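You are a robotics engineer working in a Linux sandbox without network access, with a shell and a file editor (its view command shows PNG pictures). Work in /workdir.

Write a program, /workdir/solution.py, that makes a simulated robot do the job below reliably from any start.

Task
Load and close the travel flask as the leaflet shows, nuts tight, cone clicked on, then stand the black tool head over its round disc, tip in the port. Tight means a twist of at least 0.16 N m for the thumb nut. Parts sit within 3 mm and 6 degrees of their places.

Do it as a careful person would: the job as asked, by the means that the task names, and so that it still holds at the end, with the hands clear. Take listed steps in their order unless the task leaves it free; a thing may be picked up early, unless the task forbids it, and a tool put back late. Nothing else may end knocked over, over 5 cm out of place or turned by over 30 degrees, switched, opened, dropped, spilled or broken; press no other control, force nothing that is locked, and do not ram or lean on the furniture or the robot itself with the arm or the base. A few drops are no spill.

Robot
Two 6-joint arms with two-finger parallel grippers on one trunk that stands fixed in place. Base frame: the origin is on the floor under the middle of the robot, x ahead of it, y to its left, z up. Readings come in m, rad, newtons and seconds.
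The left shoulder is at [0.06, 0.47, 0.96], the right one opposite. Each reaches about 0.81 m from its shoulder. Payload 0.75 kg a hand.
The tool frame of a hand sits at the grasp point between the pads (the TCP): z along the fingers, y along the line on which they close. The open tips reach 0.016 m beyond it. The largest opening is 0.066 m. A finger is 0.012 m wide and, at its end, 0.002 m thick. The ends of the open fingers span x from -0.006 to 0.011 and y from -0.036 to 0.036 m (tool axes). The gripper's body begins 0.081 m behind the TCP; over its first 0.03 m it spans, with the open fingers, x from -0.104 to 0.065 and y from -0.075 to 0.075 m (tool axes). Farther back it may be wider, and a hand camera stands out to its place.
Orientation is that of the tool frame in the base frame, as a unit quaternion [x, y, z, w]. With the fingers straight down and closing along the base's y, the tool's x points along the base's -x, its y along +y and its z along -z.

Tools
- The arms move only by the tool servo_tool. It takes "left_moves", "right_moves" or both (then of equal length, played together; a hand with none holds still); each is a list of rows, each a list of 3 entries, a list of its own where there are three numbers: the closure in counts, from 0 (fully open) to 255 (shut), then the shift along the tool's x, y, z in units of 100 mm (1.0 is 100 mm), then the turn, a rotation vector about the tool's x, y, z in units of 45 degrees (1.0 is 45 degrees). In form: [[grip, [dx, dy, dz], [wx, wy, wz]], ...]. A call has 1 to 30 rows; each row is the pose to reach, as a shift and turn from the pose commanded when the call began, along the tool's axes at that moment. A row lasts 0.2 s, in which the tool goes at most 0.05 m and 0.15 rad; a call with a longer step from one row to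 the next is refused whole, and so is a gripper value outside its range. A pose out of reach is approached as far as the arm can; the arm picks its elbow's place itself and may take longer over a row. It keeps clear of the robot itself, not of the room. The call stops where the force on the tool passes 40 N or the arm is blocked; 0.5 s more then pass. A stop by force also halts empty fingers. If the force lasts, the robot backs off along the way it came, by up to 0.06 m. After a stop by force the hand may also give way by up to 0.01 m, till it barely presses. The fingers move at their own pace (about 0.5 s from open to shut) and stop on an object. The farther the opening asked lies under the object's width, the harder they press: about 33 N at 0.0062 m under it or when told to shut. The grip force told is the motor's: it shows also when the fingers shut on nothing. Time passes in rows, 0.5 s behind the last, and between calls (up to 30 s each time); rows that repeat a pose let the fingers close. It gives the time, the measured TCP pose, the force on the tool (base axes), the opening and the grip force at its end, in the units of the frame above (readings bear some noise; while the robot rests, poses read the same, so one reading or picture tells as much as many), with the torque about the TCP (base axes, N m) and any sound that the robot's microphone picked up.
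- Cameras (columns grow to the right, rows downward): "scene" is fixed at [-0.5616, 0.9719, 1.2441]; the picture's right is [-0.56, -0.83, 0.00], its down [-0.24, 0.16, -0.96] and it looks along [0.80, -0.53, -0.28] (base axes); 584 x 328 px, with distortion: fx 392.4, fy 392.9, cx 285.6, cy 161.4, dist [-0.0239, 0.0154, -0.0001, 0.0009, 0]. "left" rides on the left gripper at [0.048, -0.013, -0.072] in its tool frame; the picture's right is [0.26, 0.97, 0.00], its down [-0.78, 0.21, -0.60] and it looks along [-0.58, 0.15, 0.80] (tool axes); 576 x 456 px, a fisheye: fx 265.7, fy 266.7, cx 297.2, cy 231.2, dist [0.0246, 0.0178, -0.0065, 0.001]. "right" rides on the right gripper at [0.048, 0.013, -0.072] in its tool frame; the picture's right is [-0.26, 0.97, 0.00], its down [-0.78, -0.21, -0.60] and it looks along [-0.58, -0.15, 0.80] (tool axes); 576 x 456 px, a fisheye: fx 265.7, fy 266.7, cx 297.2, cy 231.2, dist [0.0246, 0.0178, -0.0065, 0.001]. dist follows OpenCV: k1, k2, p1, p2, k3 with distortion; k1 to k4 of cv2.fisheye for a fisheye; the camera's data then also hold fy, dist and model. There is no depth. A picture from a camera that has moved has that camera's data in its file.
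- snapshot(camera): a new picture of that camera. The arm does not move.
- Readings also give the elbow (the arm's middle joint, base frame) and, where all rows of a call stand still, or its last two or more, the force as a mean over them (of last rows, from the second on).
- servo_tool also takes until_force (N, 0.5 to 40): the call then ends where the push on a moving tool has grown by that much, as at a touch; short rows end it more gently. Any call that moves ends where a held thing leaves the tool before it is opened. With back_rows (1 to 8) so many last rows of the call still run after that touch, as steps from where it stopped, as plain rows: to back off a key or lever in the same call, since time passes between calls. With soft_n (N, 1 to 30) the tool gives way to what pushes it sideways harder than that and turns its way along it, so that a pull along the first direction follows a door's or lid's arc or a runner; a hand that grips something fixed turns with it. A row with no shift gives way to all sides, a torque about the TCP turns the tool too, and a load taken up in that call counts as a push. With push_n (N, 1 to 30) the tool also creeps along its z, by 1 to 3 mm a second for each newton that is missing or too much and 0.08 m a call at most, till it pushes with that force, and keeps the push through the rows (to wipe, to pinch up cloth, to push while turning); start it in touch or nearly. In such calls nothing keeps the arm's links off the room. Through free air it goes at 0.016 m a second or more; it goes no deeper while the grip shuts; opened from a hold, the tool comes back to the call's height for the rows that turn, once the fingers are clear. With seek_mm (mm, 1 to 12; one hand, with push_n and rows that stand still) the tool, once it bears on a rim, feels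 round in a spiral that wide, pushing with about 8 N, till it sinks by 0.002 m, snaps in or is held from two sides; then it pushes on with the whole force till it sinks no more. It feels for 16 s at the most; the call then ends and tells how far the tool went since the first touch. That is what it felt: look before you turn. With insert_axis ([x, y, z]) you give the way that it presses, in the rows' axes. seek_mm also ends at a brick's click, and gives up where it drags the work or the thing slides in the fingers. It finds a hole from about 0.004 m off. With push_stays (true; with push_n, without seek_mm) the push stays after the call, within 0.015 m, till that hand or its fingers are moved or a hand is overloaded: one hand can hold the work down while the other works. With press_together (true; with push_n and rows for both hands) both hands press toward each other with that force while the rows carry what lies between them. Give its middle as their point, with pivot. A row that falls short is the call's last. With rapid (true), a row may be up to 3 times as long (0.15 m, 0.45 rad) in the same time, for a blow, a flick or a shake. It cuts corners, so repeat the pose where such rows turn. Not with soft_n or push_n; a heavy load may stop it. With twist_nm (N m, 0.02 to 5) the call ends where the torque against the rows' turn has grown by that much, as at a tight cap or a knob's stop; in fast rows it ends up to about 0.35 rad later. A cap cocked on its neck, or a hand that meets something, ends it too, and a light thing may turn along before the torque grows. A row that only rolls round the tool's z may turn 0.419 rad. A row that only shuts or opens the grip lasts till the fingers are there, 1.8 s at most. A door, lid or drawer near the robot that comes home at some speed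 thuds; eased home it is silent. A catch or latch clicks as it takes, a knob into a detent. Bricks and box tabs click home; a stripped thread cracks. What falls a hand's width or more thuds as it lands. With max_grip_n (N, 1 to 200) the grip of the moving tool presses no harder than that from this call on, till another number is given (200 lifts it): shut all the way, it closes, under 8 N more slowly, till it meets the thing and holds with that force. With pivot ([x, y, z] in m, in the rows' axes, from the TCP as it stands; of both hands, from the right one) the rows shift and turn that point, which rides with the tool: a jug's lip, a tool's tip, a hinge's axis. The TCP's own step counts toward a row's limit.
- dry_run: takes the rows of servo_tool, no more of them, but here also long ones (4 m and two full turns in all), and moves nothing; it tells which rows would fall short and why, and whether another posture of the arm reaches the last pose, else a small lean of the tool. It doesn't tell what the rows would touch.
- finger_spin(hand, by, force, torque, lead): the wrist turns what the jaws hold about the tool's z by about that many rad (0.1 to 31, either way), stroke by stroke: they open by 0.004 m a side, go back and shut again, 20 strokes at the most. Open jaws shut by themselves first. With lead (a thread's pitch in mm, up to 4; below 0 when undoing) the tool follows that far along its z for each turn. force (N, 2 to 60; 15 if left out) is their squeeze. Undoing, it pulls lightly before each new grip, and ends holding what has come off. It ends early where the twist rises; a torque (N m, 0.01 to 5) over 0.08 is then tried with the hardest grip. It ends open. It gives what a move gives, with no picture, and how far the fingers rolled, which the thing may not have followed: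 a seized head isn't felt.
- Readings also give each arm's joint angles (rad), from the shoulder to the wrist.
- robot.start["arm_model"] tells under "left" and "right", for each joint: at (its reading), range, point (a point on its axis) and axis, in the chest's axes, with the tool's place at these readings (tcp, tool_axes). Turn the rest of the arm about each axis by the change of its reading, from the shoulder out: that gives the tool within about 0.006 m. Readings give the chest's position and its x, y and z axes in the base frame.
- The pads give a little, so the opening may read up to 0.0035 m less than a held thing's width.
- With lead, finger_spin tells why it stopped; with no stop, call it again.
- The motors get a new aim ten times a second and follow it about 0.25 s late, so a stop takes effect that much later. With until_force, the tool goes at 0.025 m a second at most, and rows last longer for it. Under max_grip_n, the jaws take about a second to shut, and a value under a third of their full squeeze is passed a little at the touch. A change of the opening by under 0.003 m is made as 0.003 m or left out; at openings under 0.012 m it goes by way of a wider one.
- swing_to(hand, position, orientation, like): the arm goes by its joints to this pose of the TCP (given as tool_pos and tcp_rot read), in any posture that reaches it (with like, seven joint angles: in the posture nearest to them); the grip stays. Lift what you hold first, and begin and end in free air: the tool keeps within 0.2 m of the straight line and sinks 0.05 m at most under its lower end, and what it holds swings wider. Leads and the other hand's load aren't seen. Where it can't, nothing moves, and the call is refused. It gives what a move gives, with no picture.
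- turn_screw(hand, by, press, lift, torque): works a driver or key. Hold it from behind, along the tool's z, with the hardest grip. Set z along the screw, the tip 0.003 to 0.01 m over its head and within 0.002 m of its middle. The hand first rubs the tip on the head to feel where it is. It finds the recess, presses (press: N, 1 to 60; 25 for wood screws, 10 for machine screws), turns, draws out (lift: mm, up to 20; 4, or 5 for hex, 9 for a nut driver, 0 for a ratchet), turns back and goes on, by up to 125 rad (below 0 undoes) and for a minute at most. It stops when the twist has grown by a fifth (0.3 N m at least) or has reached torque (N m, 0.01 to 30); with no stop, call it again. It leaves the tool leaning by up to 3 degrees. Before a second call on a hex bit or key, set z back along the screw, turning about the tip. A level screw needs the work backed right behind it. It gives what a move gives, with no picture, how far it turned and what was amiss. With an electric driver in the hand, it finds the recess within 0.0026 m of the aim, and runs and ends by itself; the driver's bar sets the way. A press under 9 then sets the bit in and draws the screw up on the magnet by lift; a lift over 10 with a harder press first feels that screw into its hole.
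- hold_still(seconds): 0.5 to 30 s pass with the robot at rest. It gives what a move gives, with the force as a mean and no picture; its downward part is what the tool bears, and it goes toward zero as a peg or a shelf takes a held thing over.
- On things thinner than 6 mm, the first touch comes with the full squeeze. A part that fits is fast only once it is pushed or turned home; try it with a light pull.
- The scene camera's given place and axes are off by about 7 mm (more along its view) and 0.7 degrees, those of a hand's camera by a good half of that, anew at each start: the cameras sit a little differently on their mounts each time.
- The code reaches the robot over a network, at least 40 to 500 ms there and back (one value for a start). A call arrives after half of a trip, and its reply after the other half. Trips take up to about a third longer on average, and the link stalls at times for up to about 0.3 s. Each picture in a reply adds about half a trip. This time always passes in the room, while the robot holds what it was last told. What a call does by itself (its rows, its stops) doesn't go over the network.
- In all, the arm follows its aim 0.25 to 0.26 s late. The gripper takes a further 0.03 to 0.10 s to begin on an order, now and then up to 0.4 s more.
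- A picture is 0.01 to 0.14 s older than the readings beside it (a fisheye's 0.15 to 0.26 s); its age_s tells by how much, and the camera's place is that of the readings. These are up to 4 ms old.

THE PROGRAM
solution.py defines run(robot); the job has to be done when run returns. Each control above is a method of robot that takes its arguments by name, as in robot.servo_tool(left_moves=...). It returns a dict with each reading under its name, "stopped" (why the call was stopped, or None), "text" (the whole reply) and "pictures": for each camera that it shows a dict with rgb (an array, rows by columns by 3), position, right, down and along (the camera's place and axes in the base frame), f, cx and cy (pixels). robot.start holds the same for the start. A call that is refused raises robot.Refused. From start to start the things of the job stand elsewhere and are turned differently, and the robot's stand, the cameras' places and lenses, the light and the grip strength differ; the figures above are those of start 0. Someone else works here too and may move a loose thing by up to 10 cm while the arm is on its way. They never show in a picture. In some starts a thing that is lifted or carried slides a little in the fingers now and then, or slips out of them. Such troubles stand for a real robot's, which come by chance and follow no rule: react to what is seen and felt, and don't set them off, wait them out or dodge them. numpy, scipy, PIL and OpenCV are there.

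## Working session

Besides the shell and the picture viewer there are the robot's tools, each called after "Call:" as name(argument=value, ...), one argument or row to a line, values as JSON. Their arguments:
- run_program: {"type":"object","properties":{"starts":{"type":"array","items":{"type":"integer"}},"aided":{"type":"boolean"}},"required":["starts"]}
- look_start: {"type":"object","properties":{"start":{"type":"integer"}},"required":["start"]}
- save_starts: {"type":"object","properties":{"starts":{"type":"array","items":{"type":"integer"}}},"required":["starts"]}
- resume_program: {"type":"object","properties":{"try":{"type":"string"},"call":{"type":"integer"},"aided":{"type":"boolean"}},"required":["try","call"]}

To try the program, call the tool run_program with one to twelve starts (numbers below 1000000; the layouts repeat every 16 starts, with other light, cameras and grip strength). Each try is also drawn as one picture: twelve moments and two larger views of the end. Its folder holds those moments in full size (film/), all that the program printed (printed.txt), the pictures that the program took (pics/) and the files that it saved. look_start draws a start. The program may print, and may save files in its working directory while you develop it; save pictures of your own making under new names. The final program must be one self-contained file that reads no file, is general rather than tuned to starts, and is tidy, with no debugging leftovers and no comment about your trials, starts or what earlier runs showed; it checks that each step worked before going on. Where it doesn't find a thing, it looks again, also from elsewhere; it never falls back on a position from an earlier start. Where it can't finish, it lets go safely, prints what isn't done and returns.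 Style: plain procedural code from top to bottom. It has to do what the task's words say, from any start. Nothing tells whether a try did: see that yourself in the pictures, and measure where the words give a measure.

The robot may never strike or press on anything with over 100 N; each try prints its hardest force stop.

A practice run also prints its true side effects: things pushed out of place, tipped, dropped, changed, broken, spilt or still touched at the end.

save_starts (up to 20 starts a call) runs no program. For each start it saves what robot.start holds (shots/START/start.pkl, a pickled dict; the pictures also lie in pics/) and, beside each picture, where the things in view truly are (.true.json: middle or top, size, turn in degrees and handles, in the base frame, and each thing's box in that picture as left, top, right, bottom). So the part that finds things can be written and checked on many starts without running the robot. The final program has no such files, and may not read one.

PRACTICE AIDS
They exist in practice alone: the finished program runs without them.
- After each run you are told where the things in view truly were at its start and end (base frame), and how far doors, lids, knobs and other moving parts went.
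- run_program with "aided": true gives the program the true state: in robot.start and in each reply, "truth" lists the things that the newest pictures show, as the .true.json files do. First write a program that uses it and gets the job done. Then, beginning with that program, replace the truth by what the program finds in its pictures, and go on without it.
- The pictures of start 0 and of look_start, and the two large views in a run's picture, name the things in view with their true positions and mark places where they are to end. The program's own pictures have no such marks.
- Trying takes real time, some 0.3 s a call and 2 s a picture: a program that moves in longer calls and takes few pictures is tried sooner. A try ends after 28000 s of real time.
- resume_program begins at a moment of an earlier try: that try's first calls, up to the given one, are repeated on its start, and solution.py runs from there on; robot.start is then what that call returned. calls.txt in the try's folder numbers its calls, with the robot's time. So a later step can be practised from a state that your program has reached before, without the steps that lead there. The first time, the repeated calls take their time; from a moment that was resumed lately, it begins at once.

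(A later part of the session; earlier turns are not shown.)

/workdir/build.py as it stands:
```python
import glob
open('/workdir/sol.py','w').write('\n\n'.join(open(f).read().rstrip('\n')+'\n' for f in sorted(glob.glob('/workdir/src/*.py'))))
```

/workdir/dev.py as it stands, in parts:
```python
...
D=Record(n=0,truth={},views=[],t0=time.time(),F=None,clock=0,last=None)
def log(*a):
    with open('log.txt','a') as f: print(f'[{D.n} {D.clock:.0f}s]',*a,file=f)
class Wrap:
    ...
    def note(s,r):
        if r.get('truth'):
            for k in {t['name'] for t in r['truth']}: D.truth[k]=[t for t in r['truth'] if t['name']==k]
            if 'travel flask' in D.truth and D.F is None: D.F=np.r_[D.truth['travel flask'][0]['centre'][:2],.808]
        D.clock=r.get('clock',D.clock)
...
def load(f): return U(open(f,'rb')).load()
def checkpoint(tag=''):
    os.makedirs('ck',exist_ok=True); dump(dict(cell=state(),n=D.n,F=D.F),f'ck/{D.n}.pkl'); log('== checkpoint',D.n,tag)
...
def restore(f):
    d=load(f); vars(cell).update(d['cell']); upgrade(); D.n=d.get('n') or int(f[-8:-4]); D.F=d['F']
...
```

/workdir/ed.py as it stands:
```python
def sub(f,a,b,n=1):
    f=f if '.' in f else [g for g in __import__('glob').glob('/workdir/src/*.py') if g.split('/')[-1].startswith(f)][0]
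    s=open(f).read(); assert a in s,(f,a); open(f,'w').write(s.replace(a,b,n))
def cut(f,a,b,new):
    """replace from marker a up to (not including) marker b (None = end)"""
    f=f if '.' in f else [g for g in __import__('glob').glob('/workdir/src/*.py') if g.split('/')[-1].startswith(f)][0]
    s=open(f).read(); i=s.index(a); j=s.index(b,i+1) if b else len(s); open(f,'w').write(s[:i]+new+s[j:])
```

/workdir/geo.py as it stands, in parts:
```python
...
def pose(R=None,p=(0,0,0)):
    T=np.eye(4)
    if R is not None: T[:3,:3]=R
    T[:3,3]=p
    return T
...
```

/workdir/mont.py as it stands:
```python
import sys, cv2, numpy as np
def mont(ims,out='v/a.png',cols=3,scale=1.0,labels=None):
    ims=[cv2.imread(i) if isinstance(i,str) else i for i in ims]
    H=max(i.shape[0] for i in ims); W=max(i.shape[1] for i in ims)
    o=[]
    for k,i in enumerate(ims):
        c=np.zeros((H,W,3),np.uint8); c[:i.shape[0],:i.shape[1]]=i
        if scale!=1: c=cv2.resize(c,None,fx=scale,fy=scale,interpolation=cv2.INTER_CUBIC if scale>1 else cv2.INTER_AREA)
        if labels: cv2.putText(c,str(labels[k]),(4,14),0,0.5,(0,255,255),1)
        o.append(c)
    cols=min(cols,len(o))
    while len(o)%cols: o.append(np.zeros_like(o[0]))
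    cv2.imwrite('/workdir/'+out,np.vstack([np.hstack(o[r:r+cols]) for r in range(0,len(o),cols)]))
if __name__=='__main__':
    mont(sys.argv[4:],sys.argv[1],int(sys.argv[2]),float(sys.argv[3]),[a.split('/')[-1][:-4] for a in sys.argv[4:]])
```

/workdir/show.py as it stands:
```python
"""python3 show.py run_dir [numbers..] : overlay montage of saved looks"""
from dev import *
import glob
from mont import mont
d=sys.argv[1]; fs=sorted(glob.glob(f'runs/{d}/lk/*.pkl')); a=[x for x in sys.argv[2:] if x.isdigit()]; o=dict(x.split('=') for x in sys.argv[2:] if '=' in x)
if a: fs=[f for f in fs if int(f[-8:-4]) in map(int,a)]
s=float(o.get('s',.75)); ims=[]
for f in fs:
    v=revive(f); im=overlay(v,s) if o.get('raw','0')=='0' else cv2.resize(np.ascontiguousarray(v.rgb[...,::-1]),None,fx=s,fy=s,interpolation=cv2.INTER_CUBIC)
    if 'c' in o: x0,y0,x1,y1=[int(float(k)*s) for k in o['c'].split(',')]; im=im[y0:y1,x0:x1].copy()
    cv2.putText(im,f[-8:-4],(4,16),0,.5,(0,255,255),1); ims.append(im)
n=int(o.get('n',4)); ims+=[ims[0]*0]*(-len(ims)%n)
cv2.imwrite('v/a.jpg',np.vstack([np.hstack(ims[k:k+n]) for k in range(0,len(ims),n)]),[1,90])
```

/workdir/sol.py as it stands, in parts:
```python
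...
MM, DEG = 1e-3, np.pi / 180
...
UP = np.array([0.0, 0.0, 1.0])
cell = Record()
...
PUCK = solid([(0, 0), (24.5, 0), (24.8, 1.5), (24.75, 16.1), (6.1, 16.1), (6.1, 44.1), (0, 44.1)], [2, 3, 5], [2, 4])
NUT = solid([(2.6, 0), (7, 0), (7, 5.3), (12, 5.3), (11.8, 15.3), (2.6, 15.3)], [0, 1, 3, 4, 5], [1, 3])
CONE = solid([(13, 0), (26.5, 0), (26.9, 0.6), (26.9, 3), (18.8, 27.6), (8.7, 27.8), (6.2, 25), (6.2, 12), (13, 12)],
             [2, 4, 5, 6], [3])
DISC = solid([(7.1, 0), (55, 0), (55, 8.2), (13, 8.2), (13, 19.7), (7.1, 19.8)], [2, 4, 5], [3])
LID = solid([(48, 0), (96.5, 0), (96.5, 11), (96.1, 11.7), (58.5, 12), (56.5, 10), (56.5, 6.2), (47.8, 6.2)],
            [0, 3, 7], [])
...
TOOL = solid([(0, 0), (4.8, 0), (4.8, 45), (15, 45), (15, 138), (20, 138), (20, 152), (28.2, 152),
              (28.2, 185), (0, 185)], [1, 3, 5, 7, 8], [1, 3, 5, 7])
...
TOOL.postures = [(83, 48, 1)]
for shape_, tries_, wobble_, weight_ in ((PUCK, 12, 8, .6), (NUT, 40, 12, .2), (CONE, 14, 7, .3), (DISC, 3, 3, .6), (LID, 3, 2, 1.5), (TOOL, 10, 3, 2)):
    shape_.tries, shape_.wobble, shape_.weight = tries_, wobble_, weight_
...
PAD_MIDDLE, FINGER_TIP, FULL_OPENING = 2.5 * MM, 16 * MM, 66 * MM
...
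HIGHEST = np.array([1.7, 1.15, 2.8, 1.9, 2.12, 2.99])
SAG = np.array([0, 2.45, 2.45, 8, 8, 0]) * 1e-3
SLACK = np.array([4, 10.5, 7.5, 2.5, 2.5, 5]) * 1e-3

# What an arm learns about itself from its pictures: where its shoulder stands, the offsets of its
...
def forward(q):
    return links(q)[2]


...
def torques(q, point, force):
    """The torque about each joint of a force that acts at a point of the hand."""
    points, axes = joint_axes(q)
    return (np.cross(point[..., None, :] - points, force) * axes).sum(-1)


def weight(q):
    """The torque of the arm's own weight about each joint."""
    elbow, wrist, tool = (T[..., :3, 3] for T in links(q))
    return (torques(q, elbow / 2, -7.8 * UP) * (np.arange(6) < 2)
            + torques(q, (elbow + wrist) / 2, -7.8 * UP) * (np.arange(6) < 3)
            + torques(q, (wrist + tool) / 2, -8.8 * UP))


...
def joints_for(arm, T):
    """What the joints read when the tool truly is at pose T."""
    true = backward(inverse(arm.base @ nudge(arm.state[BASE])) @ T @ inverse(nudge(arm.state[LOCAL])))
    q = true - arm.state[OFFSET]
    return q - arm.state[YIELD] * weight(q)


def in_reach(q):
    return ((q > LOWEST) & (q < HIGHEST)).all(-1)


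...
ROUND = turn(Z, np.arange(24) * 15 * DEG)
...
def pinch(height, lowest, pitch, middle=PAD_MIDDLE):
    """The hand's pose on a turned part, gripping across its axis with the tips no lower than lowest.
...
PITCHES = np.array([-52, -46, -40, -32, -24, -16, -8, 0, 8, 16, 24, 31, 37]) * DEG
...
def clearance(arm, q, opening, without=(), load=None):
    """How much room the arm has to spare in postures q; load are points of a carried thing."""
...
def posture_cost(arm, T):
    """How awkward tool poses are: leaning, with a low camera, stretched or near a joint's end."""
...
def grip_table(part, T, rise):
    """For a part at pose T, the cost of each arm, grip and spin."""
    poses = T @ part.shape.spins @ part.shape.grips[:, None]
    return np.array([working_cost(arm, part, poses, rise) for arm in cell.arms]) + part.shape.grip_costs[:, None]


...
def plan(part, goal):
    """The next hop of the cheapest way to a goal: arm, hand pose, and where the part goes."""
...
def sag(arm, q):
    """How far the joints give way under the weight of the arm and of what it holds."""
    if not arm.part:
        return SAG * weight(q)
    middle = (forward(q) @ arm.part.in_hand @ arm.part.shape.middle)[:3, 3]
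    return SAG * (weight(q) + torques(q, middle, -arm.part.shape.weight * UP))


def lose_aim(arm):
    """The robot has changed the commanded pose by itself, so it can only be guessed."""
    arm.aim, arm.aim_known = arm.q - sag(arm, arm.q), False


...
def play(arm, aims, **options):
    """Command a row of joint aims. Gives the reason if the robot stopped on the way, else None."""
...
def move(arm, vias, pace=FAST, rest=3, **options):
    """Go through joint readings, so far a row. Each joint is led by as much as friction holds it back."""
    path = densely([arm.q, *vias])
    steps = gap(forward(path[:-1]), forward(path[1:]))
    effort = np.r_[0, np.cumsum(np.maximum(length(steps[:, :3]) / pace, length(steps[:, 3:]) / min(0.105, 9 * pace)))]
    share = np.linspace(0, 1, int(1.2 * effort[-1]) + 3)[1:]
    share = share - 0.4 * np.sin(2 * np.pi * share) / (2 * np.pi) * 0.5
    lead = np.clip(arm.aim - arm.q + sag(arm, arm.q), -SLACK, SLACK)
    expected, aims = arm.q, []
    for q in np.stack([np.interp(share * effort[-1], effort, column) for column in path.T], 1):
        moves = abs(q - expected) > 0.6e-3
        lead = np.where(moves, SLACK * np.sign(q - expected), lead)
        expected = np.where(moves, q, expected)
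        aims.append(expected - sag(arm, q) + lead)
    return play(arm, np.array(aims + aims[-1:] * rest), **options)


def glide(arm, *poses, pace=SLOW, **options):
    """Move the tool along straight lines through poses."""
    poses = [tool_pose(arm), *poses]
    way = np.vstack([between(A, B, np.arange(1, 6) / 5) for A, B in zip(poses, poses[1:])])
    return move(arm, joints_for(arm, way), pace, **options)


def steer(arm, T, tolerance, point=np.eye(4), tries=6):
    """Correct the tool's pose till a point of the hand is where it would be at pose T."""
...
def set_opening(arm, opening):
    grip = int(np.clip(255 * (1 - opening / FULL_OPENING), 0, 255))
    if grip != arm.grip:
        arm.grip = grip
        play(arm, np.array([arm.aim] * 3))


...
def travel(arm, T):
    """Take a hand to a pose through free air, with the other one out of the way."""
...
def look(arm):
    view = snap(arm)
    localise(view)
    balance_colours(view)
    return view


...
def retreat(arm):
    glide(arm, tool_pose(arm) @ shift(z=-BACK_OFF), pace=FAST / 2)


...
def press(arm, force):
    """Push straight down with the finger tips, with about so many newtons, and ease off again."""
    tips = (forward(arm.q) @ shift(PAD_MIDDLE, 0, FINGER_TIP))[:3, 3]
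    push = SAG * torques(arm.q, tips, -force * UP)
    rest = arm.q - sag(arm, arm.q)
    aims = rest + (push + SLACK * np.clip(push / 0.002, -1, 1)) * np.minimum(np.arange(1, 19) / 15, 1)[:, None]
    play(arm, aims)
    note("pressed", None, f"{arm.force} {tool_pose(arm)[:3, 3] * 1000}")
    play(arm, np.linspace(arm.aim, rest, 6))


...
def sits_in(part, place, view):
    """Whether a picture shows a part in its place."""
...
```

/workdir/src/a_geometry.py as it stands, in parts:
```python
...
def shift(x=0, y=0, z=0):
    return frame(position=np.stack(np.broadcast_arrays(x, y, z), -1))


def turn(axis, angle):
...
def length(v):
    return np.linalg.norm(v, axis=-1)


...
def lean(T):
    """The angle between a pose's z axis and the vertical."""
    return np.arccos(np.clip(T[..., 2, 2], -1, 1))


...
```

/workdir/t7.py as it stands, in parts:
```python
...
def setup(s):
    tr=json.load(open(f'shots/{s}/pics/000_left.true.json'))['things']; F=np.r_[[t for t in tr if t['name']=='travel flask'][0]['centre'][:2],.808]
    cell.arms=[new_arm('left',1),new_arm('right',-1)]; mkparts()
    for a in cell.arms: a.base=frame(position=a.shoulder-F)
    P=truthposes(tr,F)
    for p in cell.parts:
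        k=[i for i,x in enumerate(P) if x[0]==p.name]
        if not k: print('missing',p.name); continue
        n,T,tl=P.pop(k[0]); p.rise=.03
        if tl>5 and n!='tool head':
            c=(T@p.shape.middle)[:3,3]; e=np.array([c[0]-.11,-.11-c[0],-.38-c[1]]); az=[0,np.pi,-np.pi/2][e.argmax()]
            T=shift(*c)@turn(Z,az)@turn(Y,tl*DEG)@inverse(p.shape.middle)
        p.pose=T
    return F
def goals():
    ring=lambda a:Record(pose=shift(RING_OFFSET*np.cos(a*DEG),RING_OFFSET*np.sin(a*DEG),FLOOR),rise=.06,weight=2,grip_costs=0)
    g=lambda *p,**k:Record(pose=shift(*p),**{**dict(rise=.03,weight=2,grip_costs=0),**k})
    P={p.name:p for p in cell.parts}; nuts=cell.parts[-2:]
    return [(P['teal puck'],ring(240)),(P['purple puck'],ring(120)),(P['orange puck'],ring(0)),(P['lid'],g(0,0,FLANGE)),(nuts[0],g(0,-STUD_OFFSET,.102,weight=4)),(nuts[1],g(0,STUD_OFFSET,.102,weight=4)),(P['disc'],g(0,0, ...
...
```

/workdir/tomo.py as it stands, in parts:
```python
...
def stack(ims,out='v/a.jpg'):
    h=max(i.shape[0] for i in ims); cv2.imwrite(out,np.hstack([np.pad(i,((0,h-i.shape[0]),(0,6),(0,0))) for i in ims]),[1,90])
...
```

Call:
resume_program(
  try="020_start2",
  call=283,
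  aided=true,
)

```text
start 2: the program ran to its end; ended at 764 s after 71 calls; force stops 0; side effects: none; picture: runs/021_start2/film.png
truly, at the start (base frame, m): orange mini puck middle [0.515, -0.26, 0.83], turned -90.0 degrees; purple mini puck middle [0.582, -0.218, 0.83], turned 81.0 degrees; teal mini puck middle [0.406, -0.282, 0.83], turned 167.0 degrees; small ring lid middle [0.515, 0.305, 0.814], turned -90.0 degrees; small round disc middle [0.56, -0.105, 0.818], turned -90.0 degrees; tool head middle [0.705, -0.104, 0.825], turned 147.0 degrees; thumb nut middle [0.413, -0.157, 0.815], turned -52.0 degrees; thumb nut middle [0.467, -0.197, 0.815], turned -90.0 degrees; port cone middle [0.447, -0.075, 0.821], turned -90.0 degrees; travel flask middle [0.515, 0.08, 0.864], turned -90.0 degrees; flask board middle [0.515, 0.055, 0.808], turned -90.0 degrees; x-ray lamp middle [0.663, -0.4, 0.885], turned -90.0 degrees; right shutter lamp middle [0.649, -0.476, 0.885], turned -90.0 degrees; left shutter lamp middle [0.702, -0.323, 0.885], turned -90.0 degrees; left mirror knob middle [0.79, -0.338, 1.039], turned to 0.0 degrees (shut -150.0, open 150.0)
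truly, at the end (base frame, m): orange mini puck middle [0.515, -0.26, 0.83], turned -90.0 degrees; purple mini puck middle [0.582, -0.218, 0.83], turned 81.0 degrees; teal mini puck middle [0.406, -0.282, 0.83], turned 167.0 degrees; small ring lid middle [0.514, 0.077, 0.902], turned -91.0 degrees; small round disc middle [0.515, 0.076, 0.912], turned -120.0 degrees; tool head middle [0.705, -0.104, 0.825], turned 147.0 degrees; thumb nut middle [0.513, -0.005, 0.915], turned 114.0 degrees; thumb nut middle [0.467, -0.197, 0.815], turned -90.0 degrees; port cone middle [0.515, 0.076, 0.925], turned -60.0 degrees; travel flask middle [0.515, 0.078, 0.864], turned -91.0 degrees; flask board middle [0.515, 0.055, 0.808], turned -90.0 degrees; white sample pin middle [0.69, 0.333, 0.831], turned -90.0 degrees; red sample pin middle [0.71, 0.319, 0.831], turned -90.0 degrees; right shutter button middle [0.838, 0.09, 0.863], slid to -0.0 (shut 0.0, open 0.003); scan button middle [0.838, 0.0, 0.863], slid to -0.0 (shut 0.0, open 0.003); left shutter button middle [0.838, 0.18, 0.863], slid to -0.0 (shut 0.0, open 0.003)
truly, parts that move: left mirror knob turns from -150 (shut) to 150 (open) degrees: 0 at the start, 0 to 0 on the way, 0 at the end; x-ray off button slides from 0 (shut) to 3 (open) mm: -0 at the start, -0 to -0 on the way, -0 at the end; x-ray start button slides from 0 (shut) to 3 (open) mm: -0 at the start, -0 to -0 on the way, -0 at the end; right shutter button slides from 0 (shut) to 3 (open) mm: -0 at the start, -0 to -0 on the way, -0 at the end; scan button slides from 0 (shut) to 3 (open) mm: -0 at the start, -0 to -0 on the way, -0 at the end; table top drawer slides from 0 (shut) to 340 (open) mm: 0 at the start, 0 to 0 on the way, 0 at the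 end; left shutter button slides from 0 (shut) to 3 (open) mm: -0 at the start, -0 to -0 on the way, -0 at the end; voltage dial turns from 0 (shut) to 270 (open) degrees: 270 at the start, 270 to 270 on the way, 270 at the end
calls 354 clock 763.3 cpu 4
```

```bash
cd /workdir && ./L 50 "" 330
```

```text
289 refit lid [-1.1 -2.2 88. ] lean 0.0 az 115 sup 0.85 col 0.88 n 239 chg [-1.6 -1.7 -0. -0. -0. -0.8] | true-est [0.1 -0.8 0. ] tilt 0
289 plan disc right last True cost 4.04 to [-1.1 -2.2 94. ] lean 40
294 refit disc [45. -184.4 0. ] lean 0.0 az -148 sup 0.85 col 0.69 n 137 chg [0.1 0.5 0. -0.1 0.5 0. ] | true-est [-0. -0.6 0.1] tilt 0
297 refit disc [45.5 -183.4 -0.5] lean 0.0 az 174 sup 0.82 col 0.55 n 126 chg [0.5 1. -0.6 -0. -0. -0. ] | true-est [-0.5 -1.6 0.6] tilt 0
299 grip disc [-0.1 -1. -1.1 0.1 -0. -0.1]
303 in hand disc [45.6 -182.6 26.1] lean 0.1 az -106 sup 0.79 col 0.73 n 101 chg [0.8 -0.1 0.5 -0.3 -0.3 -0. ] | true-est [0.4 -1.3 0. ] tilt 0
306 in hand disc [-3.8 -0.7 130.2] lean 0.5 az 38 sup 0.75 col 0.28 n 101 chg [0.6 -0.1 -0.3 0.1 0.4 0. ] | true-est [-0.3 -1.4 -0.1] tilt 0
309 in hand disc [-2. -3.3 97. ] lean 2.1 az 33 sup 0.46 col 0.61 n 102 chg [-1.1 0.2 -0.4 0.3 1.9 0. ] | true-est [0.7 -0.9 0.1] tilt 0
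309 hover disc [-0.9 -1.1]
312 in hand disc [-1.6 -2.5 96.5] lean 1.9 az -147 sup 0.56 col 0.27 n 102 chg [0.2 -0.1 0.6 -0.4 -2.2 -0. ] | true-est [0.9 -1.3 -0.4] tilt 2
312 hover disc [-0.4 -0.3]
313 sunk disc [-0.1 0.4 0.7 -0.1 -0.1 0.3]
313 force disc [-11. -13.6 -2. ]
317 refit disc [-2.2 -2.1 94. ] lean 0.1 az 140 sup 0.64 col 0.86 n 137 chg [-0.6 0.3 -0.7 -0.1 0.1 -0.3] | true-est [1.2 -0.9 0.1] tilt 0
317 == checkpoint 317 disc
317 plan cone left last True cost 2.40 to [-2.2 -2.1 102. ] lean 31
325 refit cone [-68.5 -154.7 -0. ] lean 0.0 az 37 sup 0.90 col 0.62 n 89 chg [-0.4 -0.5 -0.4 -0.4 0.2 0. ] | true-est [0.5 -0.3 -0.9] tilt 0
328 refit cone [-68.5 -154.6 -0.4] lean 0.0 az -63 sup 0.80 col 0.58 n 74 chg [0.1 0. -0.4 0. -0. -0. ] | true-est [0.5 -0.4 -0.5] tilt 0
331 grip cone [0.8 0.6 0.2 0.2 0.3 -0.2]
335 in hand cone [-68.4 -155.7 24.3] lean 0.4 az -85 sup 0.64 col 0.59 n 72 chg [0.1 0.1 -0.1 0.1 -0.1 -0. ] | true-est [0.4 -0.2 -0.2] tilt 0
338 in hand cone [-2.7 -3. 133.4] lean 1.6 az 13 sup 0.61 col 0.98 n 73 chg [0.8 0.1 -0.1 -0.2 -1.9 0. ] | true-est [1.3 -0.1 -0.3] tilt 0
341 in hand cone [-0.2 -2.9 118.1] lean 2.1 az -172 sup 0.62 col 0.95 n 72 chg [-0.8 -0. 0.1 0. 2.2 0. ] | true-est [0.8 -0. -0. ] tilt 2
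341 hover cone [1.9 -0.8]
344 in hand cone [-2.8 -4. 118. ] lean 1.8 az 19 sup 0.62 col 0.98 n 72 chg [0.7 0.1 -0.1 -0. -1.9 -0. ] | true-est [1.4 -0.2 0.1] tilt 0
344 hover cone [-0.7 -1.9]
347 in hand cone [-3. -2. 112.9] lean 0.6 az -25 sup 0.59 col 0.97 n 73 chg [0.1 -0. 0. 0.1 -0.3 -0. ] | true-est [0.8 0.1 0.2] tilt 2
347 hover cone [-0.8 0.1]
347 == checkpoint 347 cone hover
348 sunk cone [-0.5 2. 1.3 0. 0.5 -0.1]
348 force cone [1.7 -2.5 5. ]
350 in hand cone [-1. -3.8 103.3] lean 1.0 az -166 sup 0.58 col 0.97 n 73 chg [-0.2 -0. 0. -0. 0.5 0. ] | true-est [1.2 -0.1 -0.2] tilt 2
350 == checkpoint 350 cone sunk
354 refit cone [-0.5 -3.6 103.3] lean 1.3 az -169 sup 0.73 col 0.96 n 91 chg [-0.5 -0.1 -0. 0.1 0.3 0.1] | true-est [0.8 -0.3 -0.2] tilt 0
354 [{'name': 'port cone', 'centre': [0.515, 0.076, 0.925], 'size': [0.054, 0.054, 0.027], 'yaw': -60.0, 'tilt': 0, 'foot_top_z': [0.911, 0.938]}] [{'name': 'small round disc', 'centre': [0.515, 0.076, 0.912], 'size': [0.11, 0.11, 0.02], 'yaw': -120.0, 'tilt': 0, 'foot_top_z': [0.902, 0.922]}]
354 == checkpoint 354 cone on
```

```bash
cd /workdir && cat > f1.py <<'EOF'
from dev import *
import glob,sys
def loadall(f):
    o=[]
    with open(f,'rb') as h:
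        while 1:
            try: o.append(pickle.load(h))
            except EOFError: return o
rows=[]
for f in sorted(glob.glob('runs/*/moves.pkl')):
    if int(f[5:8])<int(sys.argv[1]): continue
    for m in loadall(f):
        if not m['known']: continue
        p=m['path']; d=np.zeros(6)
        for j in range(6):
            # last monotone stretch
            x=p[::-1,j]; k=1
            while k<len(x)-1 and abs(x[0]-x[k])<.012: k+=1
            d[j]=x[0]-x[k]
        rows.append(dict(run=f[5:-10],n=m['n'],arm=m['arm'],part=m['part'],d=d,q=m['q'],aim=m['aim'],goal=p[-1],w=weight(m['q']),pace=m['pace']))
print(len(rows))
if __name__=='__main__':
  for j in range(6):
    for arm in('left','right'):
        R=[r for r in rows if r['arm']==arm and r['part'] is None and abs(r['d'][j])>.02]
        if len(R)<8: continue
        y=np.array([r['q'][j]-r['aim'][j] for r in R])*1e3; w=np.array([r['w'][j] for r in R]); s=np.sign([r['d'][j] for r in R])
        A=np.c_[np.ones(len(R)),w,-s,-s*(abs(w)-abs(w).mean())]; 
        if j in(0,5): A=A[:,[0,2]]
        c=np.linalg.lstsq(A,y,rcond=None)[0]; e=np.array([r['q'][j]-r['goal'][j] for r in R])*1e3
        print(j,arm,len(R),'w',np.round([w.min(),w.mean(),w.max()],1),'coef',np.round(c,2).tolist(),'res',round((y-A@c).std(),1),'now',round(np.sqrt((e**2).mean()),1))
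EOF
python3 f1.py 13
```

```text
148
0 left 9 w [0. 0. 0.] coef [-0.79, 2.68] res 3.6 now 3.9
0 right 41 w [0. 0. 0.] coef [0.02, 3.48] res 1.5 now 1.6
1 left 10 w [3.  6.4 9.7] coef [-11.93, 4.25, 12.65, 0.46] res 1.9 now 4.7
1 right 68 w [3.1 8.9 9.6] coef [2.93, 2.32, 14.37, 1.34] res 3.4 now 4.6
2 left 10 w [3.2 3.7 4. ] coef [62.18, -13.72, 6.56, -14.95] res 2.4 now 5.0
2 right 69 w [3.3 4.1 4.4] coef [-12.21, 5.74, 9.27, 6.83] res 5.6 now 6.6
3 right 15 w [-0.4  0.   0.3] coef [-1.1, 5.61, 2.08, 12.29] res 1.8 now 2.3
4 left 11 w [-0.   0.1  0.3] coef [0.48, 2.86, -0.09, 1.5] res 3.3 now 4.1
4 right 68 w [-0.4  0.2  0.5] coef [0.66, -2.51, 2.55, 7.85] res 4.4 now 5.0
5 left 8 w [-0. -0.  0.] coef [-2.19, 3.17] res 2.2 now 3.0
5 right 65 w [-0.  0.  0.] coef [0.26, 3.9] res 3.3 now 3.5
```

```bash
cd /workdir && python3 - <<'EOF'
import sys; sys.argv=['',21]
from f1 import *
np.set_printoptions(precision=0)
for r in rows:
    print(r['n'],r['arm'][0],r['part'],'d',r['d'][:3]*1e3,'err',(r['q']-r['goal'])[:5]*1e3,'q-aim',(r['q']-r['aim'])[1:3]*1e3,'w',np.round(r['w'][1:3],1).tolist(),'q2',round(r['q'][2],2),r['pace'])
EOF
```

```text
24
286 r None d [405. -18. -87.] err [ 1.  6. -2. -4. -2.] q-aim [39. 16.] w [8.9, 4.3] q2 1.04 None
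292 r None d [-598.   70.  356.] err [-0.  1.  0. -2.  1.] q-aim [11.  2.] w [8.5, 3.7] q2 1.4 None
295 r None d [ 12.  17. -16.] err [-2. -5.  5. -2.  1.] q-aim [ 6. 22.] w [8.8, 3.7] q2 1.33 0.009000000000000001
298 r None d [ 14.  18. -16.] err [-2. -3.  2. -1.  0.] q-aim [ 9. 18.] w [8.9, 3.7] q2 1.29 0.009000000000000001
299 r None d [ 2.  3. -2.] err [-2. -2.  0. -0.  0.] q-aim [10. 17.] w [8.9, 3.7] q2 1.29 0.009000000000000001
301 r disc d [  0. -19. -14.] err [ 0. 10. -4. -1.  2.] q-aim [43. 13.] w [8.9, 3.8] q2 1.26 0.009000000000000001
304 r disc d [ 431.  401. -716.] err [ 4. -1. -1.  2.  5.] q-aim [14. 18.] w [10.0, 4.4] q2 0.55 None
307 r disc d [ -3. -17.  21.] err [ -1.   1.  17.   1. -16.] q-aim [37. 21.] w [10.0, 4.4] q2 0.69 0.009000000000000001
310 r disc d [  4. -12.  22.] err [ -0.   4.  14.   2. -13.] q-aim [40. 18.] w [9.9, 4.4] q2 0.76 0.009000000000000001
313 r disc d [ -3.  17. -17.] err [-0. -2. -2.  3.  3.] q-aim [13. 17.] w [10.0, 4.4] q2 0.68 0.002
315 r None d [  6. -32.  36.] err [  3.  10.  -3. -11.  -3.] q-aim [44. -0.] w [9.5, 4.4] q2 0.89 0.014
320 r None d [ -927. -1057.   658.] err [ 2. -1. -2.  3.  4.] q-aim [17. -0.] w [3.1, 3.7] q2 1.55 None
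323 l None d [-1092.    70.  -721.] err [-2.  2. -9.  7. -3.] q-aim [16.  8.] w [9.7, 4.0] q2 0.83 None
326 l None d [ 14.  17. -15.] err [  1.   8. -23.  -6.   6.] q-aim [22. -6.] w [9.9, 4.1] q2 0.74 0.009000000000000001
329 l None d [  9.  16. -17.] err [ -0.   2. -11.   2.  -2.] q-aim [16.  7.] w [10.0, 4.1] q2 0.71 0.009000000000000001
330 l None d [-0. -3. 13.] err [  1.   3. -13.   0.   9.] q-aim [ 38. -10.] w [10.0, 4.1] q2 0.71 0.009000000000000001
331 l None d [-1.  2.  3.] err [-1.  2. -4.  4. -2.] q-aim [16. -1.] w [10.0, 4.0] q2 0.71 0.009000000000000001
333 l cone d [  0. -12. -16.] err [ -1.  15. -10.   5.   1.] q-aim [50.  8.] w [10.0, 4.1] q2 0.67 0.009000000000000001
336 l cone d [194.  70. 248.] err [-1. -2. -2.  4. -1.] q-aim [10.  1.] w [9.0, 4.0] q2 0.91 None
339 l cone d [-7. -3. 13.] err [  1.   4. -10.  -4.   2.] q-aim [36. -8.] w [9.0, 4.0] q2 0.97 0.009000000000000001
342 l cone d [  9.   6. -14.] err [-3.  3. -9.  1.  4.] q-aim [15.  9.] w [9.0, 4.0] q2 0.94 0.009000000000000001
345 l cone d [ -7. -13.  15.] err [-1.  5.  5. -0. -3.] q-aim [38.  7.] w [8.9, 4.0] q2 0.98 0.009000000000000001
348 l cone d [-1.  6. 13.] err [ -3.   3. -12.   8.   5.] q-aim [15. -9.] w [9.0, 4.0] q2 1.0 0.002
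352 l None d [-17. -25.  -7.] err [ 0.  8. -7. -1. -2.] q-aim [40. 10.] w [8.8, 4.0] q2 0.99 0.014
```

```bash
cd /workdir && cat > f2.py <<'EOF'
from f1 import *
R=[r for r in rows if abs(r['d'][1])>.011 and abs(r['d'][2])>.011 and r['pace']!=CREEP and not(r['part'] is None and r['pace'] is not None and r['pace']>0.0115 and r['pace']<0.012)]
parts=sorted({r['part'].split()[-1] for r in R if r['part']})
y=np.array([(r['q']-r['aim'])[1]+.5*(r['q']-r['aim'])[2] for r in R])*1e3
w=np.array([r['w'] for r in R]); s=np.sign([r['d'] for r in R]); lever=np.array([length(forward(r['q'])[:2,3]) for r in R])
P=np.array([[bool(r['part']) and r['part'].endswith(p) for p in parts] for r in R])*lever[:,None]*1.3
A=np.c_[w[:,1]+.5*w[:,2],-s[:,1],-s[:,1]*w[:,1],-.5*s[:,2],P]; ok=np.ones(len(y),bool)
for _ in range(4):
    c=np.linalg.lstsq(A[ok],y[ok],rcond=None)[0]; e=y-A@c; ok=abs(e)<2.5*e[ok].std()
print(len(y),ok.sum(),'sag,f0,f1,elbow',np.round(c[:4],2).tolist(),dict(zip(parts,np.round(c[4:]/c[0],2))),'res',e[ok].std())
for run in sorted({r['run'] for r in R}):
    for arm in('left','right'):
        k=np.array([r['run']==run and r['arm']==arm for r in R])&ok
        if k.sum()>5: print(run,arm,k.sum(),'up',np.round(e[k&(s[:,1]<0)].mean(),1),'down',np.round(e[k&(s[:,1]>0)].mean(),1))
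EOF
python3 f2.py 13 2>/dev/null
```

```text
148
89 85 sag,f0,f1,elbow [2.64, 2.44, 1.37, 8.07] {'cone': np.float64(0.71), 'disc': np.float64(1.41), 'lid': np.float64(3.45), 'nut': np.float64(1.08)} res 0.9804721966984494
014_start0 left 7 up -0.5 down -0.6
014_start0 right 7 up -0.4 down 0.4
020_start2 left 10 up -0.4 down 0.1
020_start2 right 41 up 0.3 down 0.2
021_start2 left 6 up 0.4 down -0.5
021_start2 right 9 up 0.3 down -0.5
```

```bash
cd /workdir && python3 - <<'EOF'
from ed import *
sub('c','''SAG = np.array([0, 2.45, 2.45, 8, 8, 0]) * 1e-3
SLACK = np.array([4, 10.5, 7.5, 2.5, 2.5, 5]) * 1e-3
''','''# How far each joint gives way per newton metre, and how far friction holds it back: with no load,
# and as a share of what it gives way.
SAG = np.array([2.64, 2.64, 2.64, 7, 7, 7]) * 1e-3
SLACK, LOADED_SLACK = np.array([3.3, 2.45, 2.45, 1.8, 1.8, 4]) * 1e-3, 0.52
''')
sub('g','''def lose_aim''','''def slack(sagged):
    return SLACK + LOADED_SLACK * abs(sagged)


def lose_aim''')
cut('g','    lead = np.clip(arm.aim','    return play(arm, np.array(aims + aims','''    sagged = sag(arm, arm.q)
    lead = np.clip((arm.aim - arm.q + sagged) / slack(sagged), -1, 1)
    expected, aims = arm.q, []
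    for q in np.stack([np.interp(share * effort[-1], effort, column) for column in path.T], 1):
        moves, sagged = abs(q - expected) > 0.6e-3, sag(arm, q)
        lead = np.where(moves, np.sign(q - expected), lead)
        expected = np.where(moves, q, expected)
        aims.append(expected - sagged + lead * slack(sagged))
''')
cut('j','    push = SAG','    note("pressed"','''    push, sagged = SAG * torques(arm.q, tips, -force * UP), sag(arm, arm.q)
    rest = arm.q - sagged
    lead = push + slack(sagged - push) * np.clip(push / 0.002, -1, 1)
    play(arm, rest + lead * np.minimum(np.arange(1, 19) / 15, 1)[:, None])
''')
sub('b','((PUCK, 12, 8, .6), (NUT, 40, 12, .2), (CONE, 14, 7, .3), (DISC, 3, 3, .6), (LID, 3, 2, 1.5), (TOOL, 10, 3, 2))','((PUCK, 12, 8, .8), (NUT, 40, 12, .3), (CONE, 14, 7, .5), (DISC, 3, 3, 1.1), (LID, 3, 2, 2.8), (TOOL, 10, 3, 2))')
EOF
cat > exp.py <<'EOF'
from dev import *
def run(robot):
    restore('/workdir/runs/021_start2/ck/354.pkl'); cell.robot=robot
    lid,disc,teal,purple,orange,tool,cone,*nuts=cell.parts
    arm=cell.arms[0]
    poses=(cone.pose@shift(z=CONE.height)@ROUND[:,None]@turn(Y,np.pi+PITCHES)@shift(-PAD_MIDDLE,0,-FINGER_TIP)).reshape(-1,4,4)
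    T=poses[posture_cost(arm,poses)[0].argmin()]; log('lean',180-lean(T)/DEG)
    set_opening(arm,25*MM); travel(arm,shift(z=25*MM)@T); look(arm); glide(arm,shift(z=4*MM)@T); look(arm); steer(arm,shift(z=4*MM)@T,1.5*MM); checkpoint()
    for f in (8,14,20,26,32):
        glide(arm,shift(z=1*MM)@T); press(arm,f); v=look(arm); log(f,D.truth['port cone'],D.truth['travel flask'][0]['centre'])
    retreat(arm); set_opening(arm,.066); sits_in(cone,cone.pose,look(arm)); checkpoint()
EOF
python3 build.py
```

```text
(no output)
```

Call:
resume_program(
  try="021_start2",
  call=354,
  aided=true,
)

```text
start 2: the program ran to its end; ended at 840 s after 41 calls; force stops 0; side effects: none; picture: runs/022_start2/film.png
truly, at the start (base frame, m): orange mini puck middle [0.515, -0.26, 0.83], turned -90.0 degrees; purple mini puck middle [0.582, -0.218, 0.83], turned 81.0 degrees; teal mini puck middle [0.406, -0.282, 0.83], turned 167.0 degrees; small ring lid middle [0.515, 0.305, 0.814], turned -90.0 degrees; small round disc middle [0.56, -0.105, 0.818], turned -90.0 degrees; tool head middle [0.705, -0.104, 0.825], turned 147.0 degrees; thumb nut middle [0.413, -0.157, 0.815], turned -52.0 degrees; thumb nut middle [0.467, -0.197, 0.815], turned -90.0 degrees; port cone middle [0.447, -0.075, 0.821], turned -90.0 degrees; travel flask middle [0.515, 0.08, 0.864], turned -90.0 degrees; flask board middle [0.515, 0.055, 0.808], turned -90.0 degrees; x-ray lamp middle [0.663, -0.4, 0.885], turned -90.0 degrees; right shutter lamp middle [0.649, -0.476, 0.885], turned -90.0 degrees; left shutter lamp middle [0.702, -0.323, 0.885], turned -90.0 degrees; left mirror knob middle [0.79, -0.338, 1.039], turned to 0.0 degrees (shut -150.0, open 150.0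)
truly, at the end (base frame, m): orange mini puck middle [0.515, -0.26, 0.83], turned -90.0 degrees; purple mini puck middle [0.582, -0.218, 0.83], turned 81.0 degrees; teal mini puck middle [0.406, -0.282, 0.83], turned 167.0 degrees; small ring lid middle [0.514, 0.077, 0.902], turned -91.0 degrees; small round disc middle [0.514, 0.076, 0.912], turned -120.0 degrees; tool head middle [0.705, -0.104, 0.825], turned 147.0 degrees; thumb nut middle [0.513, -0.005, 0.915], turned 114.0 degrees; thumb nut middle [0.467, -0.197, 0.815], turned -90.0 degrees; port cone middle [0.514, 0.076, 0.924], turned -60.0 degrees; travel flask middle [0.515, 0.078, 0.864], turned -91.0 degrees; flask board middle [0.515, 0.055, 0.808], turned -90.0 degrees; white sample pin middle [0.69, 0.333, 0.831], turned -90.0 degrees; right shutter button middle [0.838, 0.09, 0.863], slid to -0.0 (shut 0.0, open 0.003); scan button middle [0.838, 0.0, 0.863], slid to -0.0 (shut 0.0, open 0.003); left shutter button middle [0.838, 0.18, 0.863], slid to -0.0 (shut 0.0, open 0.003); yellow sample pin middle [0.698, 0.357, 0.831], turned -90.0 degrees
truly, parts that move: left mirror knob turns from -150 (shut) to 150 (open) degrees: 0 at the start, 0 to 0 on the way, 0 at the end; scan button slides from 0 (shut) to 3 (open) mm: -0 at the start, -0 to -0 on the way, -0 at the end; right shutter button slides from 0 (shut) to 3 (open) mm: -0 at the start, -0 to -0 on the way, -0 at the end; left shutter button slides from 0 (shut) to 3 (open) mm: -0 at the start, -0 to -0 on the way, -0 at the end; voltage dial turns from 0 (shut) to 270 (open) degrees: 270 at the start, 270 to 270 on the way, 270 at the end; x-ray off button slides from 0 (shut) to 3 (open) mm: -0 at the start, -0 to -0 on the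 way, -0 at the end
calls 395 clock 839.9 cpu 1
```

```bash
cd /workdir && ./L 50 "" 330
```

```text
354 lean 16.0
366 == checkpoint 366 
368 pressed [-5. 4. 4.5] [-2.8 1.6 147.5]
371 8 [{'name': 'port cone', 'centre': [0.514, 0.077, 0.925], 'size': [0.054, 0.054, 0.027], 'yaw': -60.0, 'tilt': 0, 'foot_top_z': [0.911, 0.938]}] [0.515, 0.078, 0.864]
373 pressed [-0.1 0.6 8.4] [-2.8 2.3 147.5]
376 14 [{'name': 'port cone', 'centre': [0.515, 0.076, 0.925], 'size': [0.054, 0.054, 0.027], 'yaw': -60.0, 'tilt': 0, 'foot_top_z': [0.911, 0.938]}] [0.515, 0.078, 0.864]
378 pressed [-4.3 3.5 11.5] [-3.1 1.3 147.1]
381 20 [{'name': 'port cone', 'centre': [0.514, 0.076, 0.925], 'size': [0.054, 0.054, 0.027], 'yaw': -60.0, 'tilt': 0, 'foot_top_z': [0.911, 0.938]}] [0.515, 0.078, 0.864]
383 pressed [-1.2 0.4 17.5] [-2.8 1.2 146.3]
384 ! servo_tool None | heard: snap
386 26 [{'name': 'port cone', 'centre': [0.514, 0.076, 0.924], 'size': [0.054, 0.054, 0.027], 'yaw': -60.0, 'tilt': 0, 'foot_top_z': [0.91, 0.937]}] [0.515, 0.078, 0.864]
388 pressed [5.3 -4.2 26.4] [-2.8 1.4 145.6]
391 32 [{'name': 'port cone', 'centre': [0.514, 0.076, 0.924], 'size': [0.054, 0.054, 0.027], 'yaw': -60.0, 'tilt': 0, 'foot_top_z': [0.91, 0.937]}] [0.515, 0.078, 0.864]
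395 refit cone [-1.6 -3.2 102.4] lean 0.3 az 172 sup 0.87 col 0.93 n 74 chg [0.6 -0.6 0.4 0.1 0.3 -0. ] | true-est [0.6 -0.8 -0.3] tilt 0
395 == checkpoint 395 
```

```bash
cd /workdir && cat t6.py | head -30; cat > t9.py <<'EOF'
from t7 import *
import sol
def go(s,verbose=True):
    F=setup(s); cell.flask=np.eye(4); G=goals()
    for p,g in G[:-1]: p.pose=g.pose
    p,g=G[-1]; p.pose=shift(.188,-.2755,-.001)@turn(Z,89.5*DEG)@turn(Y,82.5*DEG); g.pose=shift(z=.0846); t=time.time()
    take=grip_table(p,p.pose,p.rise); put=grip_table(p,g.pose,g.rise); o=f'layout {s} {F[:2]} take {take.min():.2f} n {np.isfinite(take).sum()} put {put.min():.2f}:'
    for k in range(4):
        h=plan(p,g)
        if h is None: o+=' NOPLAN'; break
        T=p.pose@h.grip; pitch=np.arccos(-h.grip[2,2])/DEG*np.sign(h.grip[2,0])
        o+=f' {h.arm.name[0]} pitch {pitch:.0f} at {h.grip[2,3]*1e3:.0f} lean {180-lean(T)/DEG:.0f} yz {np.arcsin(T[2,1])/DEG:.0f} ({h.cost:.1f})'+('' if h.last else '>%.0f,%.0f az %.0f'%(*((h.place@p.shape.middle)[:2,3]*1e3),np.arctan2(h.place[1,2],h.place[0,2])/DEG)); p.pose=h.place
        if h.last: break
    print(o,round(time.time()-t))
if __name__=='__main__':
    for s in (0,1,2,4,7,8): go(s)
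EOF
sed -i 's/cell.arms=\[new_arm/cell.flask=np.eye(4); cell.arms=[new_arm/' t7.py; OMP_NUM_THREADS=1 python3 t9.py
```

```text
from t5 import *
def mkparts():
    cell.parts=[Record(name=n,shape=s,colour=c,pose=None,arm=None) for n,s,c in(('lid',LID,'white'),('disc',DISC,'white'),('teal puck',PUCK,'teal'),('purple puck',PUCK,'purple'),('orange puck',PUCK,'orange'),('cone',CONE,'black'),('tool head',TOOL,'black'),('nut',NUT,'brass'),('nut',NUT,'brass'))]
def trial(W,tag):
    mkparts(); P=truthposes(W[-1].truth,W[0].F); o=[]
    for v in W: balance_colours(v)
    for p in cell.parts:
        t=time.time(); f=detect(p,W)
        if f is None: o.append(f'{p.name[:4]} none'); continue
        c=(f.pose@p.shape.middle)[:3,3]; c0=[((T@p.shape.middle)[:3,3],tl) for n,T,tl in P if n==p.name]
        if not c0: continue
        c0,tl=min(c0,key=lambda a:length(a[0]-c)); e=length(c-c0)*1e3
        o.append(f'{p.name[:4]} {f.support*100:.0f}+{f.colour*100:.0f} {e:.0f}mm {lean(f.pose)/DEG:.0f}/{tl}'+(' BAD' if e>8 else ''))
        if e<15: p.pose=f.pose
    print(tag,' | '.join(o))
if __name__=='__main__':
    G=allviews()
    for run in('005_start9','005_start12'):
        V=G[run]
        for k in range(0,28,4):
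            t=time.time(); trial([V[0],V[1+k],V[30+k//4],V[51+k],V[60+k],V[63+k]],run[4:]+f' {k}')
        print(time.time()-t)
    V=G['004_start3']; trial(V[:],'3')
    for s in range(16): trial(G[s],s)
layout 0 [0.41 0.18] take inf n 0 put 1.01: NOPLAN 2
layout 1 [0.41 0.08] take 0.43 n 12 put 1.03: r pitch 114 at 120 lean 35 yz 15 (2.9)>-5,-245 az -90 r pitch 72 at 115 lean 11 yz 4 (1.0) 2
layout 2 [0.52 0.08] take inf n 0 put 1.05: NOPLAN 1
layout 4 [0.47 0.13] take inf n 0 put 1.03: NOPLAN 1
layout 7 [0.47 0.08] take inf n 0 put 1.04: NOPLAN 1
layout 8 [0.47 0.18] take inf n 0 put 1.02: NOPLAN 1
```

```bash
cd /workdir && python3 show.py 020_start2 n=3 s=0.8 $(ls runs/020_start2/lk | head -8 | tail -6 | sed 's/.pkl//')
```

```text
(no output)
```

View /workdir/v/a.jpg

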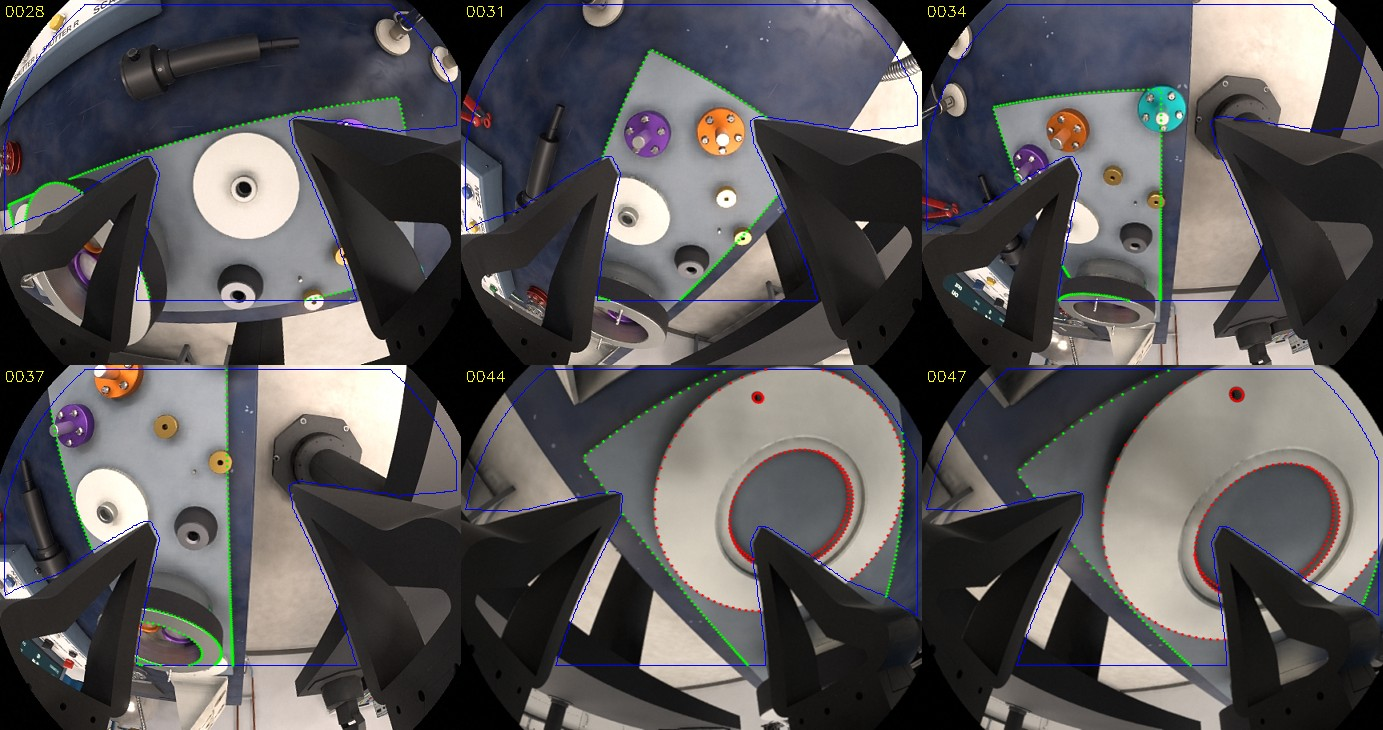

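```bash
cd /workdir && cat > t10.py <<'EOF'
from t7 import *
import sol
for s in (0,1,2,4,7,8):
    F=setup(s); G=goals()
    for p,g in G[:-1]: p.pose=g.pose
    p,g=G[-1]; p.pose=shift(.188,-.2755,-.002)@turn(Z,89.5*DEG)@turn(Y,82*DEG)
    Zs=np.array([60,75,90,105,120]); Ps=np.arange(30,151,10); Ss=np.arange(0,360,5)
    for arm in cell.arms:
        out=[]
        for z in Zs:
          for side in(1,-1):
            for pi in Ps:
                T=p.pose@turn(Z,Ss*DEG)@pinch(z*MM,0 if pi<90 else -1,side*pi*DEG)
                c,q=posture_cost(arm,T); up=joints_for(arm,shift(z=.03)@T); ok=np.isfinite(c)&in_reach(up+[0,0,.08,0,0,0])
                if ok.any():
                    sp=clearance(arm,q[ok],.042,[p]); k=sp.argmax(); t=T[ok][k]
                    out.append((sp[k]*1e3,z,side*pi,180-lean(t)/DEG,np.arcsin(t[2,1])/DEG,q[ok][k][2],c[ok][k]))
        out.sort(reverse=True); print(s,arm.name,' | '.join('%.1f z%d p%d lean%.0f yz%.0f el%.2f c%.1f'%o for o in out[:4]))
EOF
OMP_NUM_THREADS=1 python3 t10.py
```

```text
0 left 2.1 z120 p40 lean45 yz20 el0.68 c1.8 | 1.9 z120 p-50 lean37 yz-20 el0.57 c1.0 | 1.2 z120 p30 lean55 yz25 el0.82 c2.1 | 0.7 z120 p-40 lean47 yz-25 el0.81 c0.7
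0 right -0.3 z120 p-130 lean55 yz-30 el0.79 c2.3 | -0.7 z120 p120 lean48 yz30 el0.71 c1.1 | -0.7 z120 p-120 lean48 yz-30 el0.69 c1.9 | -1.0 z105 p-130 lean53 yz-25 el0.79 c2.1
1 left 
1 right 3.8 z120 p100 lean23 yz15 el0.60 c0.7 | 3.6 z120 p-120 lean41 yz-15 el0.93 c1.2 | 3.5 z120 p-110 lean32 yz-15 el0.79 c0.9 | 3.5 z120 p110 lean32 yz15 el0.82 c0.4
2 left 
2 right -5.6 z105 p-120 lean58 yz-44 el0.78 c2.4 | -5.8 z105 p-110 lean52 yz-44 el0.71 c2.1 | -6.1 z105 p110 lean52 yz44 el0.73 c1.3 | -6.9 z90 p120 lean54 yz40 el0.75 c1.2
4 left 
4 right -1.8 z120 p-120 lean51 yz-35 el0.68 c2.1 | -2.6 z120 p120 lean51 yz35 el0.69 c1.2 | -2.8 z105 p120 lean48 yz30 el0.66 c1.1 | -2.9 z120 p110 lean48 yz40 el0.69 c1.2
7 left 
7 right 1.0 z120 p-130 lean53 yz-25 el0.78 c2.0 | 0.6 z120 p120 lean45 yz25 el0.74 c0.8 | 0.6 z120 p-120 lean45 yz-25 el0.72 c1.6 | 0.5 z120 p-110 lean37 yz-25 el0.57 c1.5
8 left -8.5 z120 p50 lean51 yz44 el0.70 c2.0 | -9.0 z120 p-50 lean51 yz-44 el0.71 c1.2 | -14.0 z120 p60 lean52 yz49 el0.73 c1.9 | -15.4 z120 p40 lean59 yz49 el0.78 c2.4
8 right -8.8 z75 p-130 lean61 yz-40 el0.80 c2.6 | -9.0 z75 p-120 lean54 yz-40 el0.76 c2.2 | -9.7 z60 p-130 lean58 yz-35 el0.79 c2.4 | -9.9 z75 p-110 lean52 yz-44 el0.74 c2.1
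```

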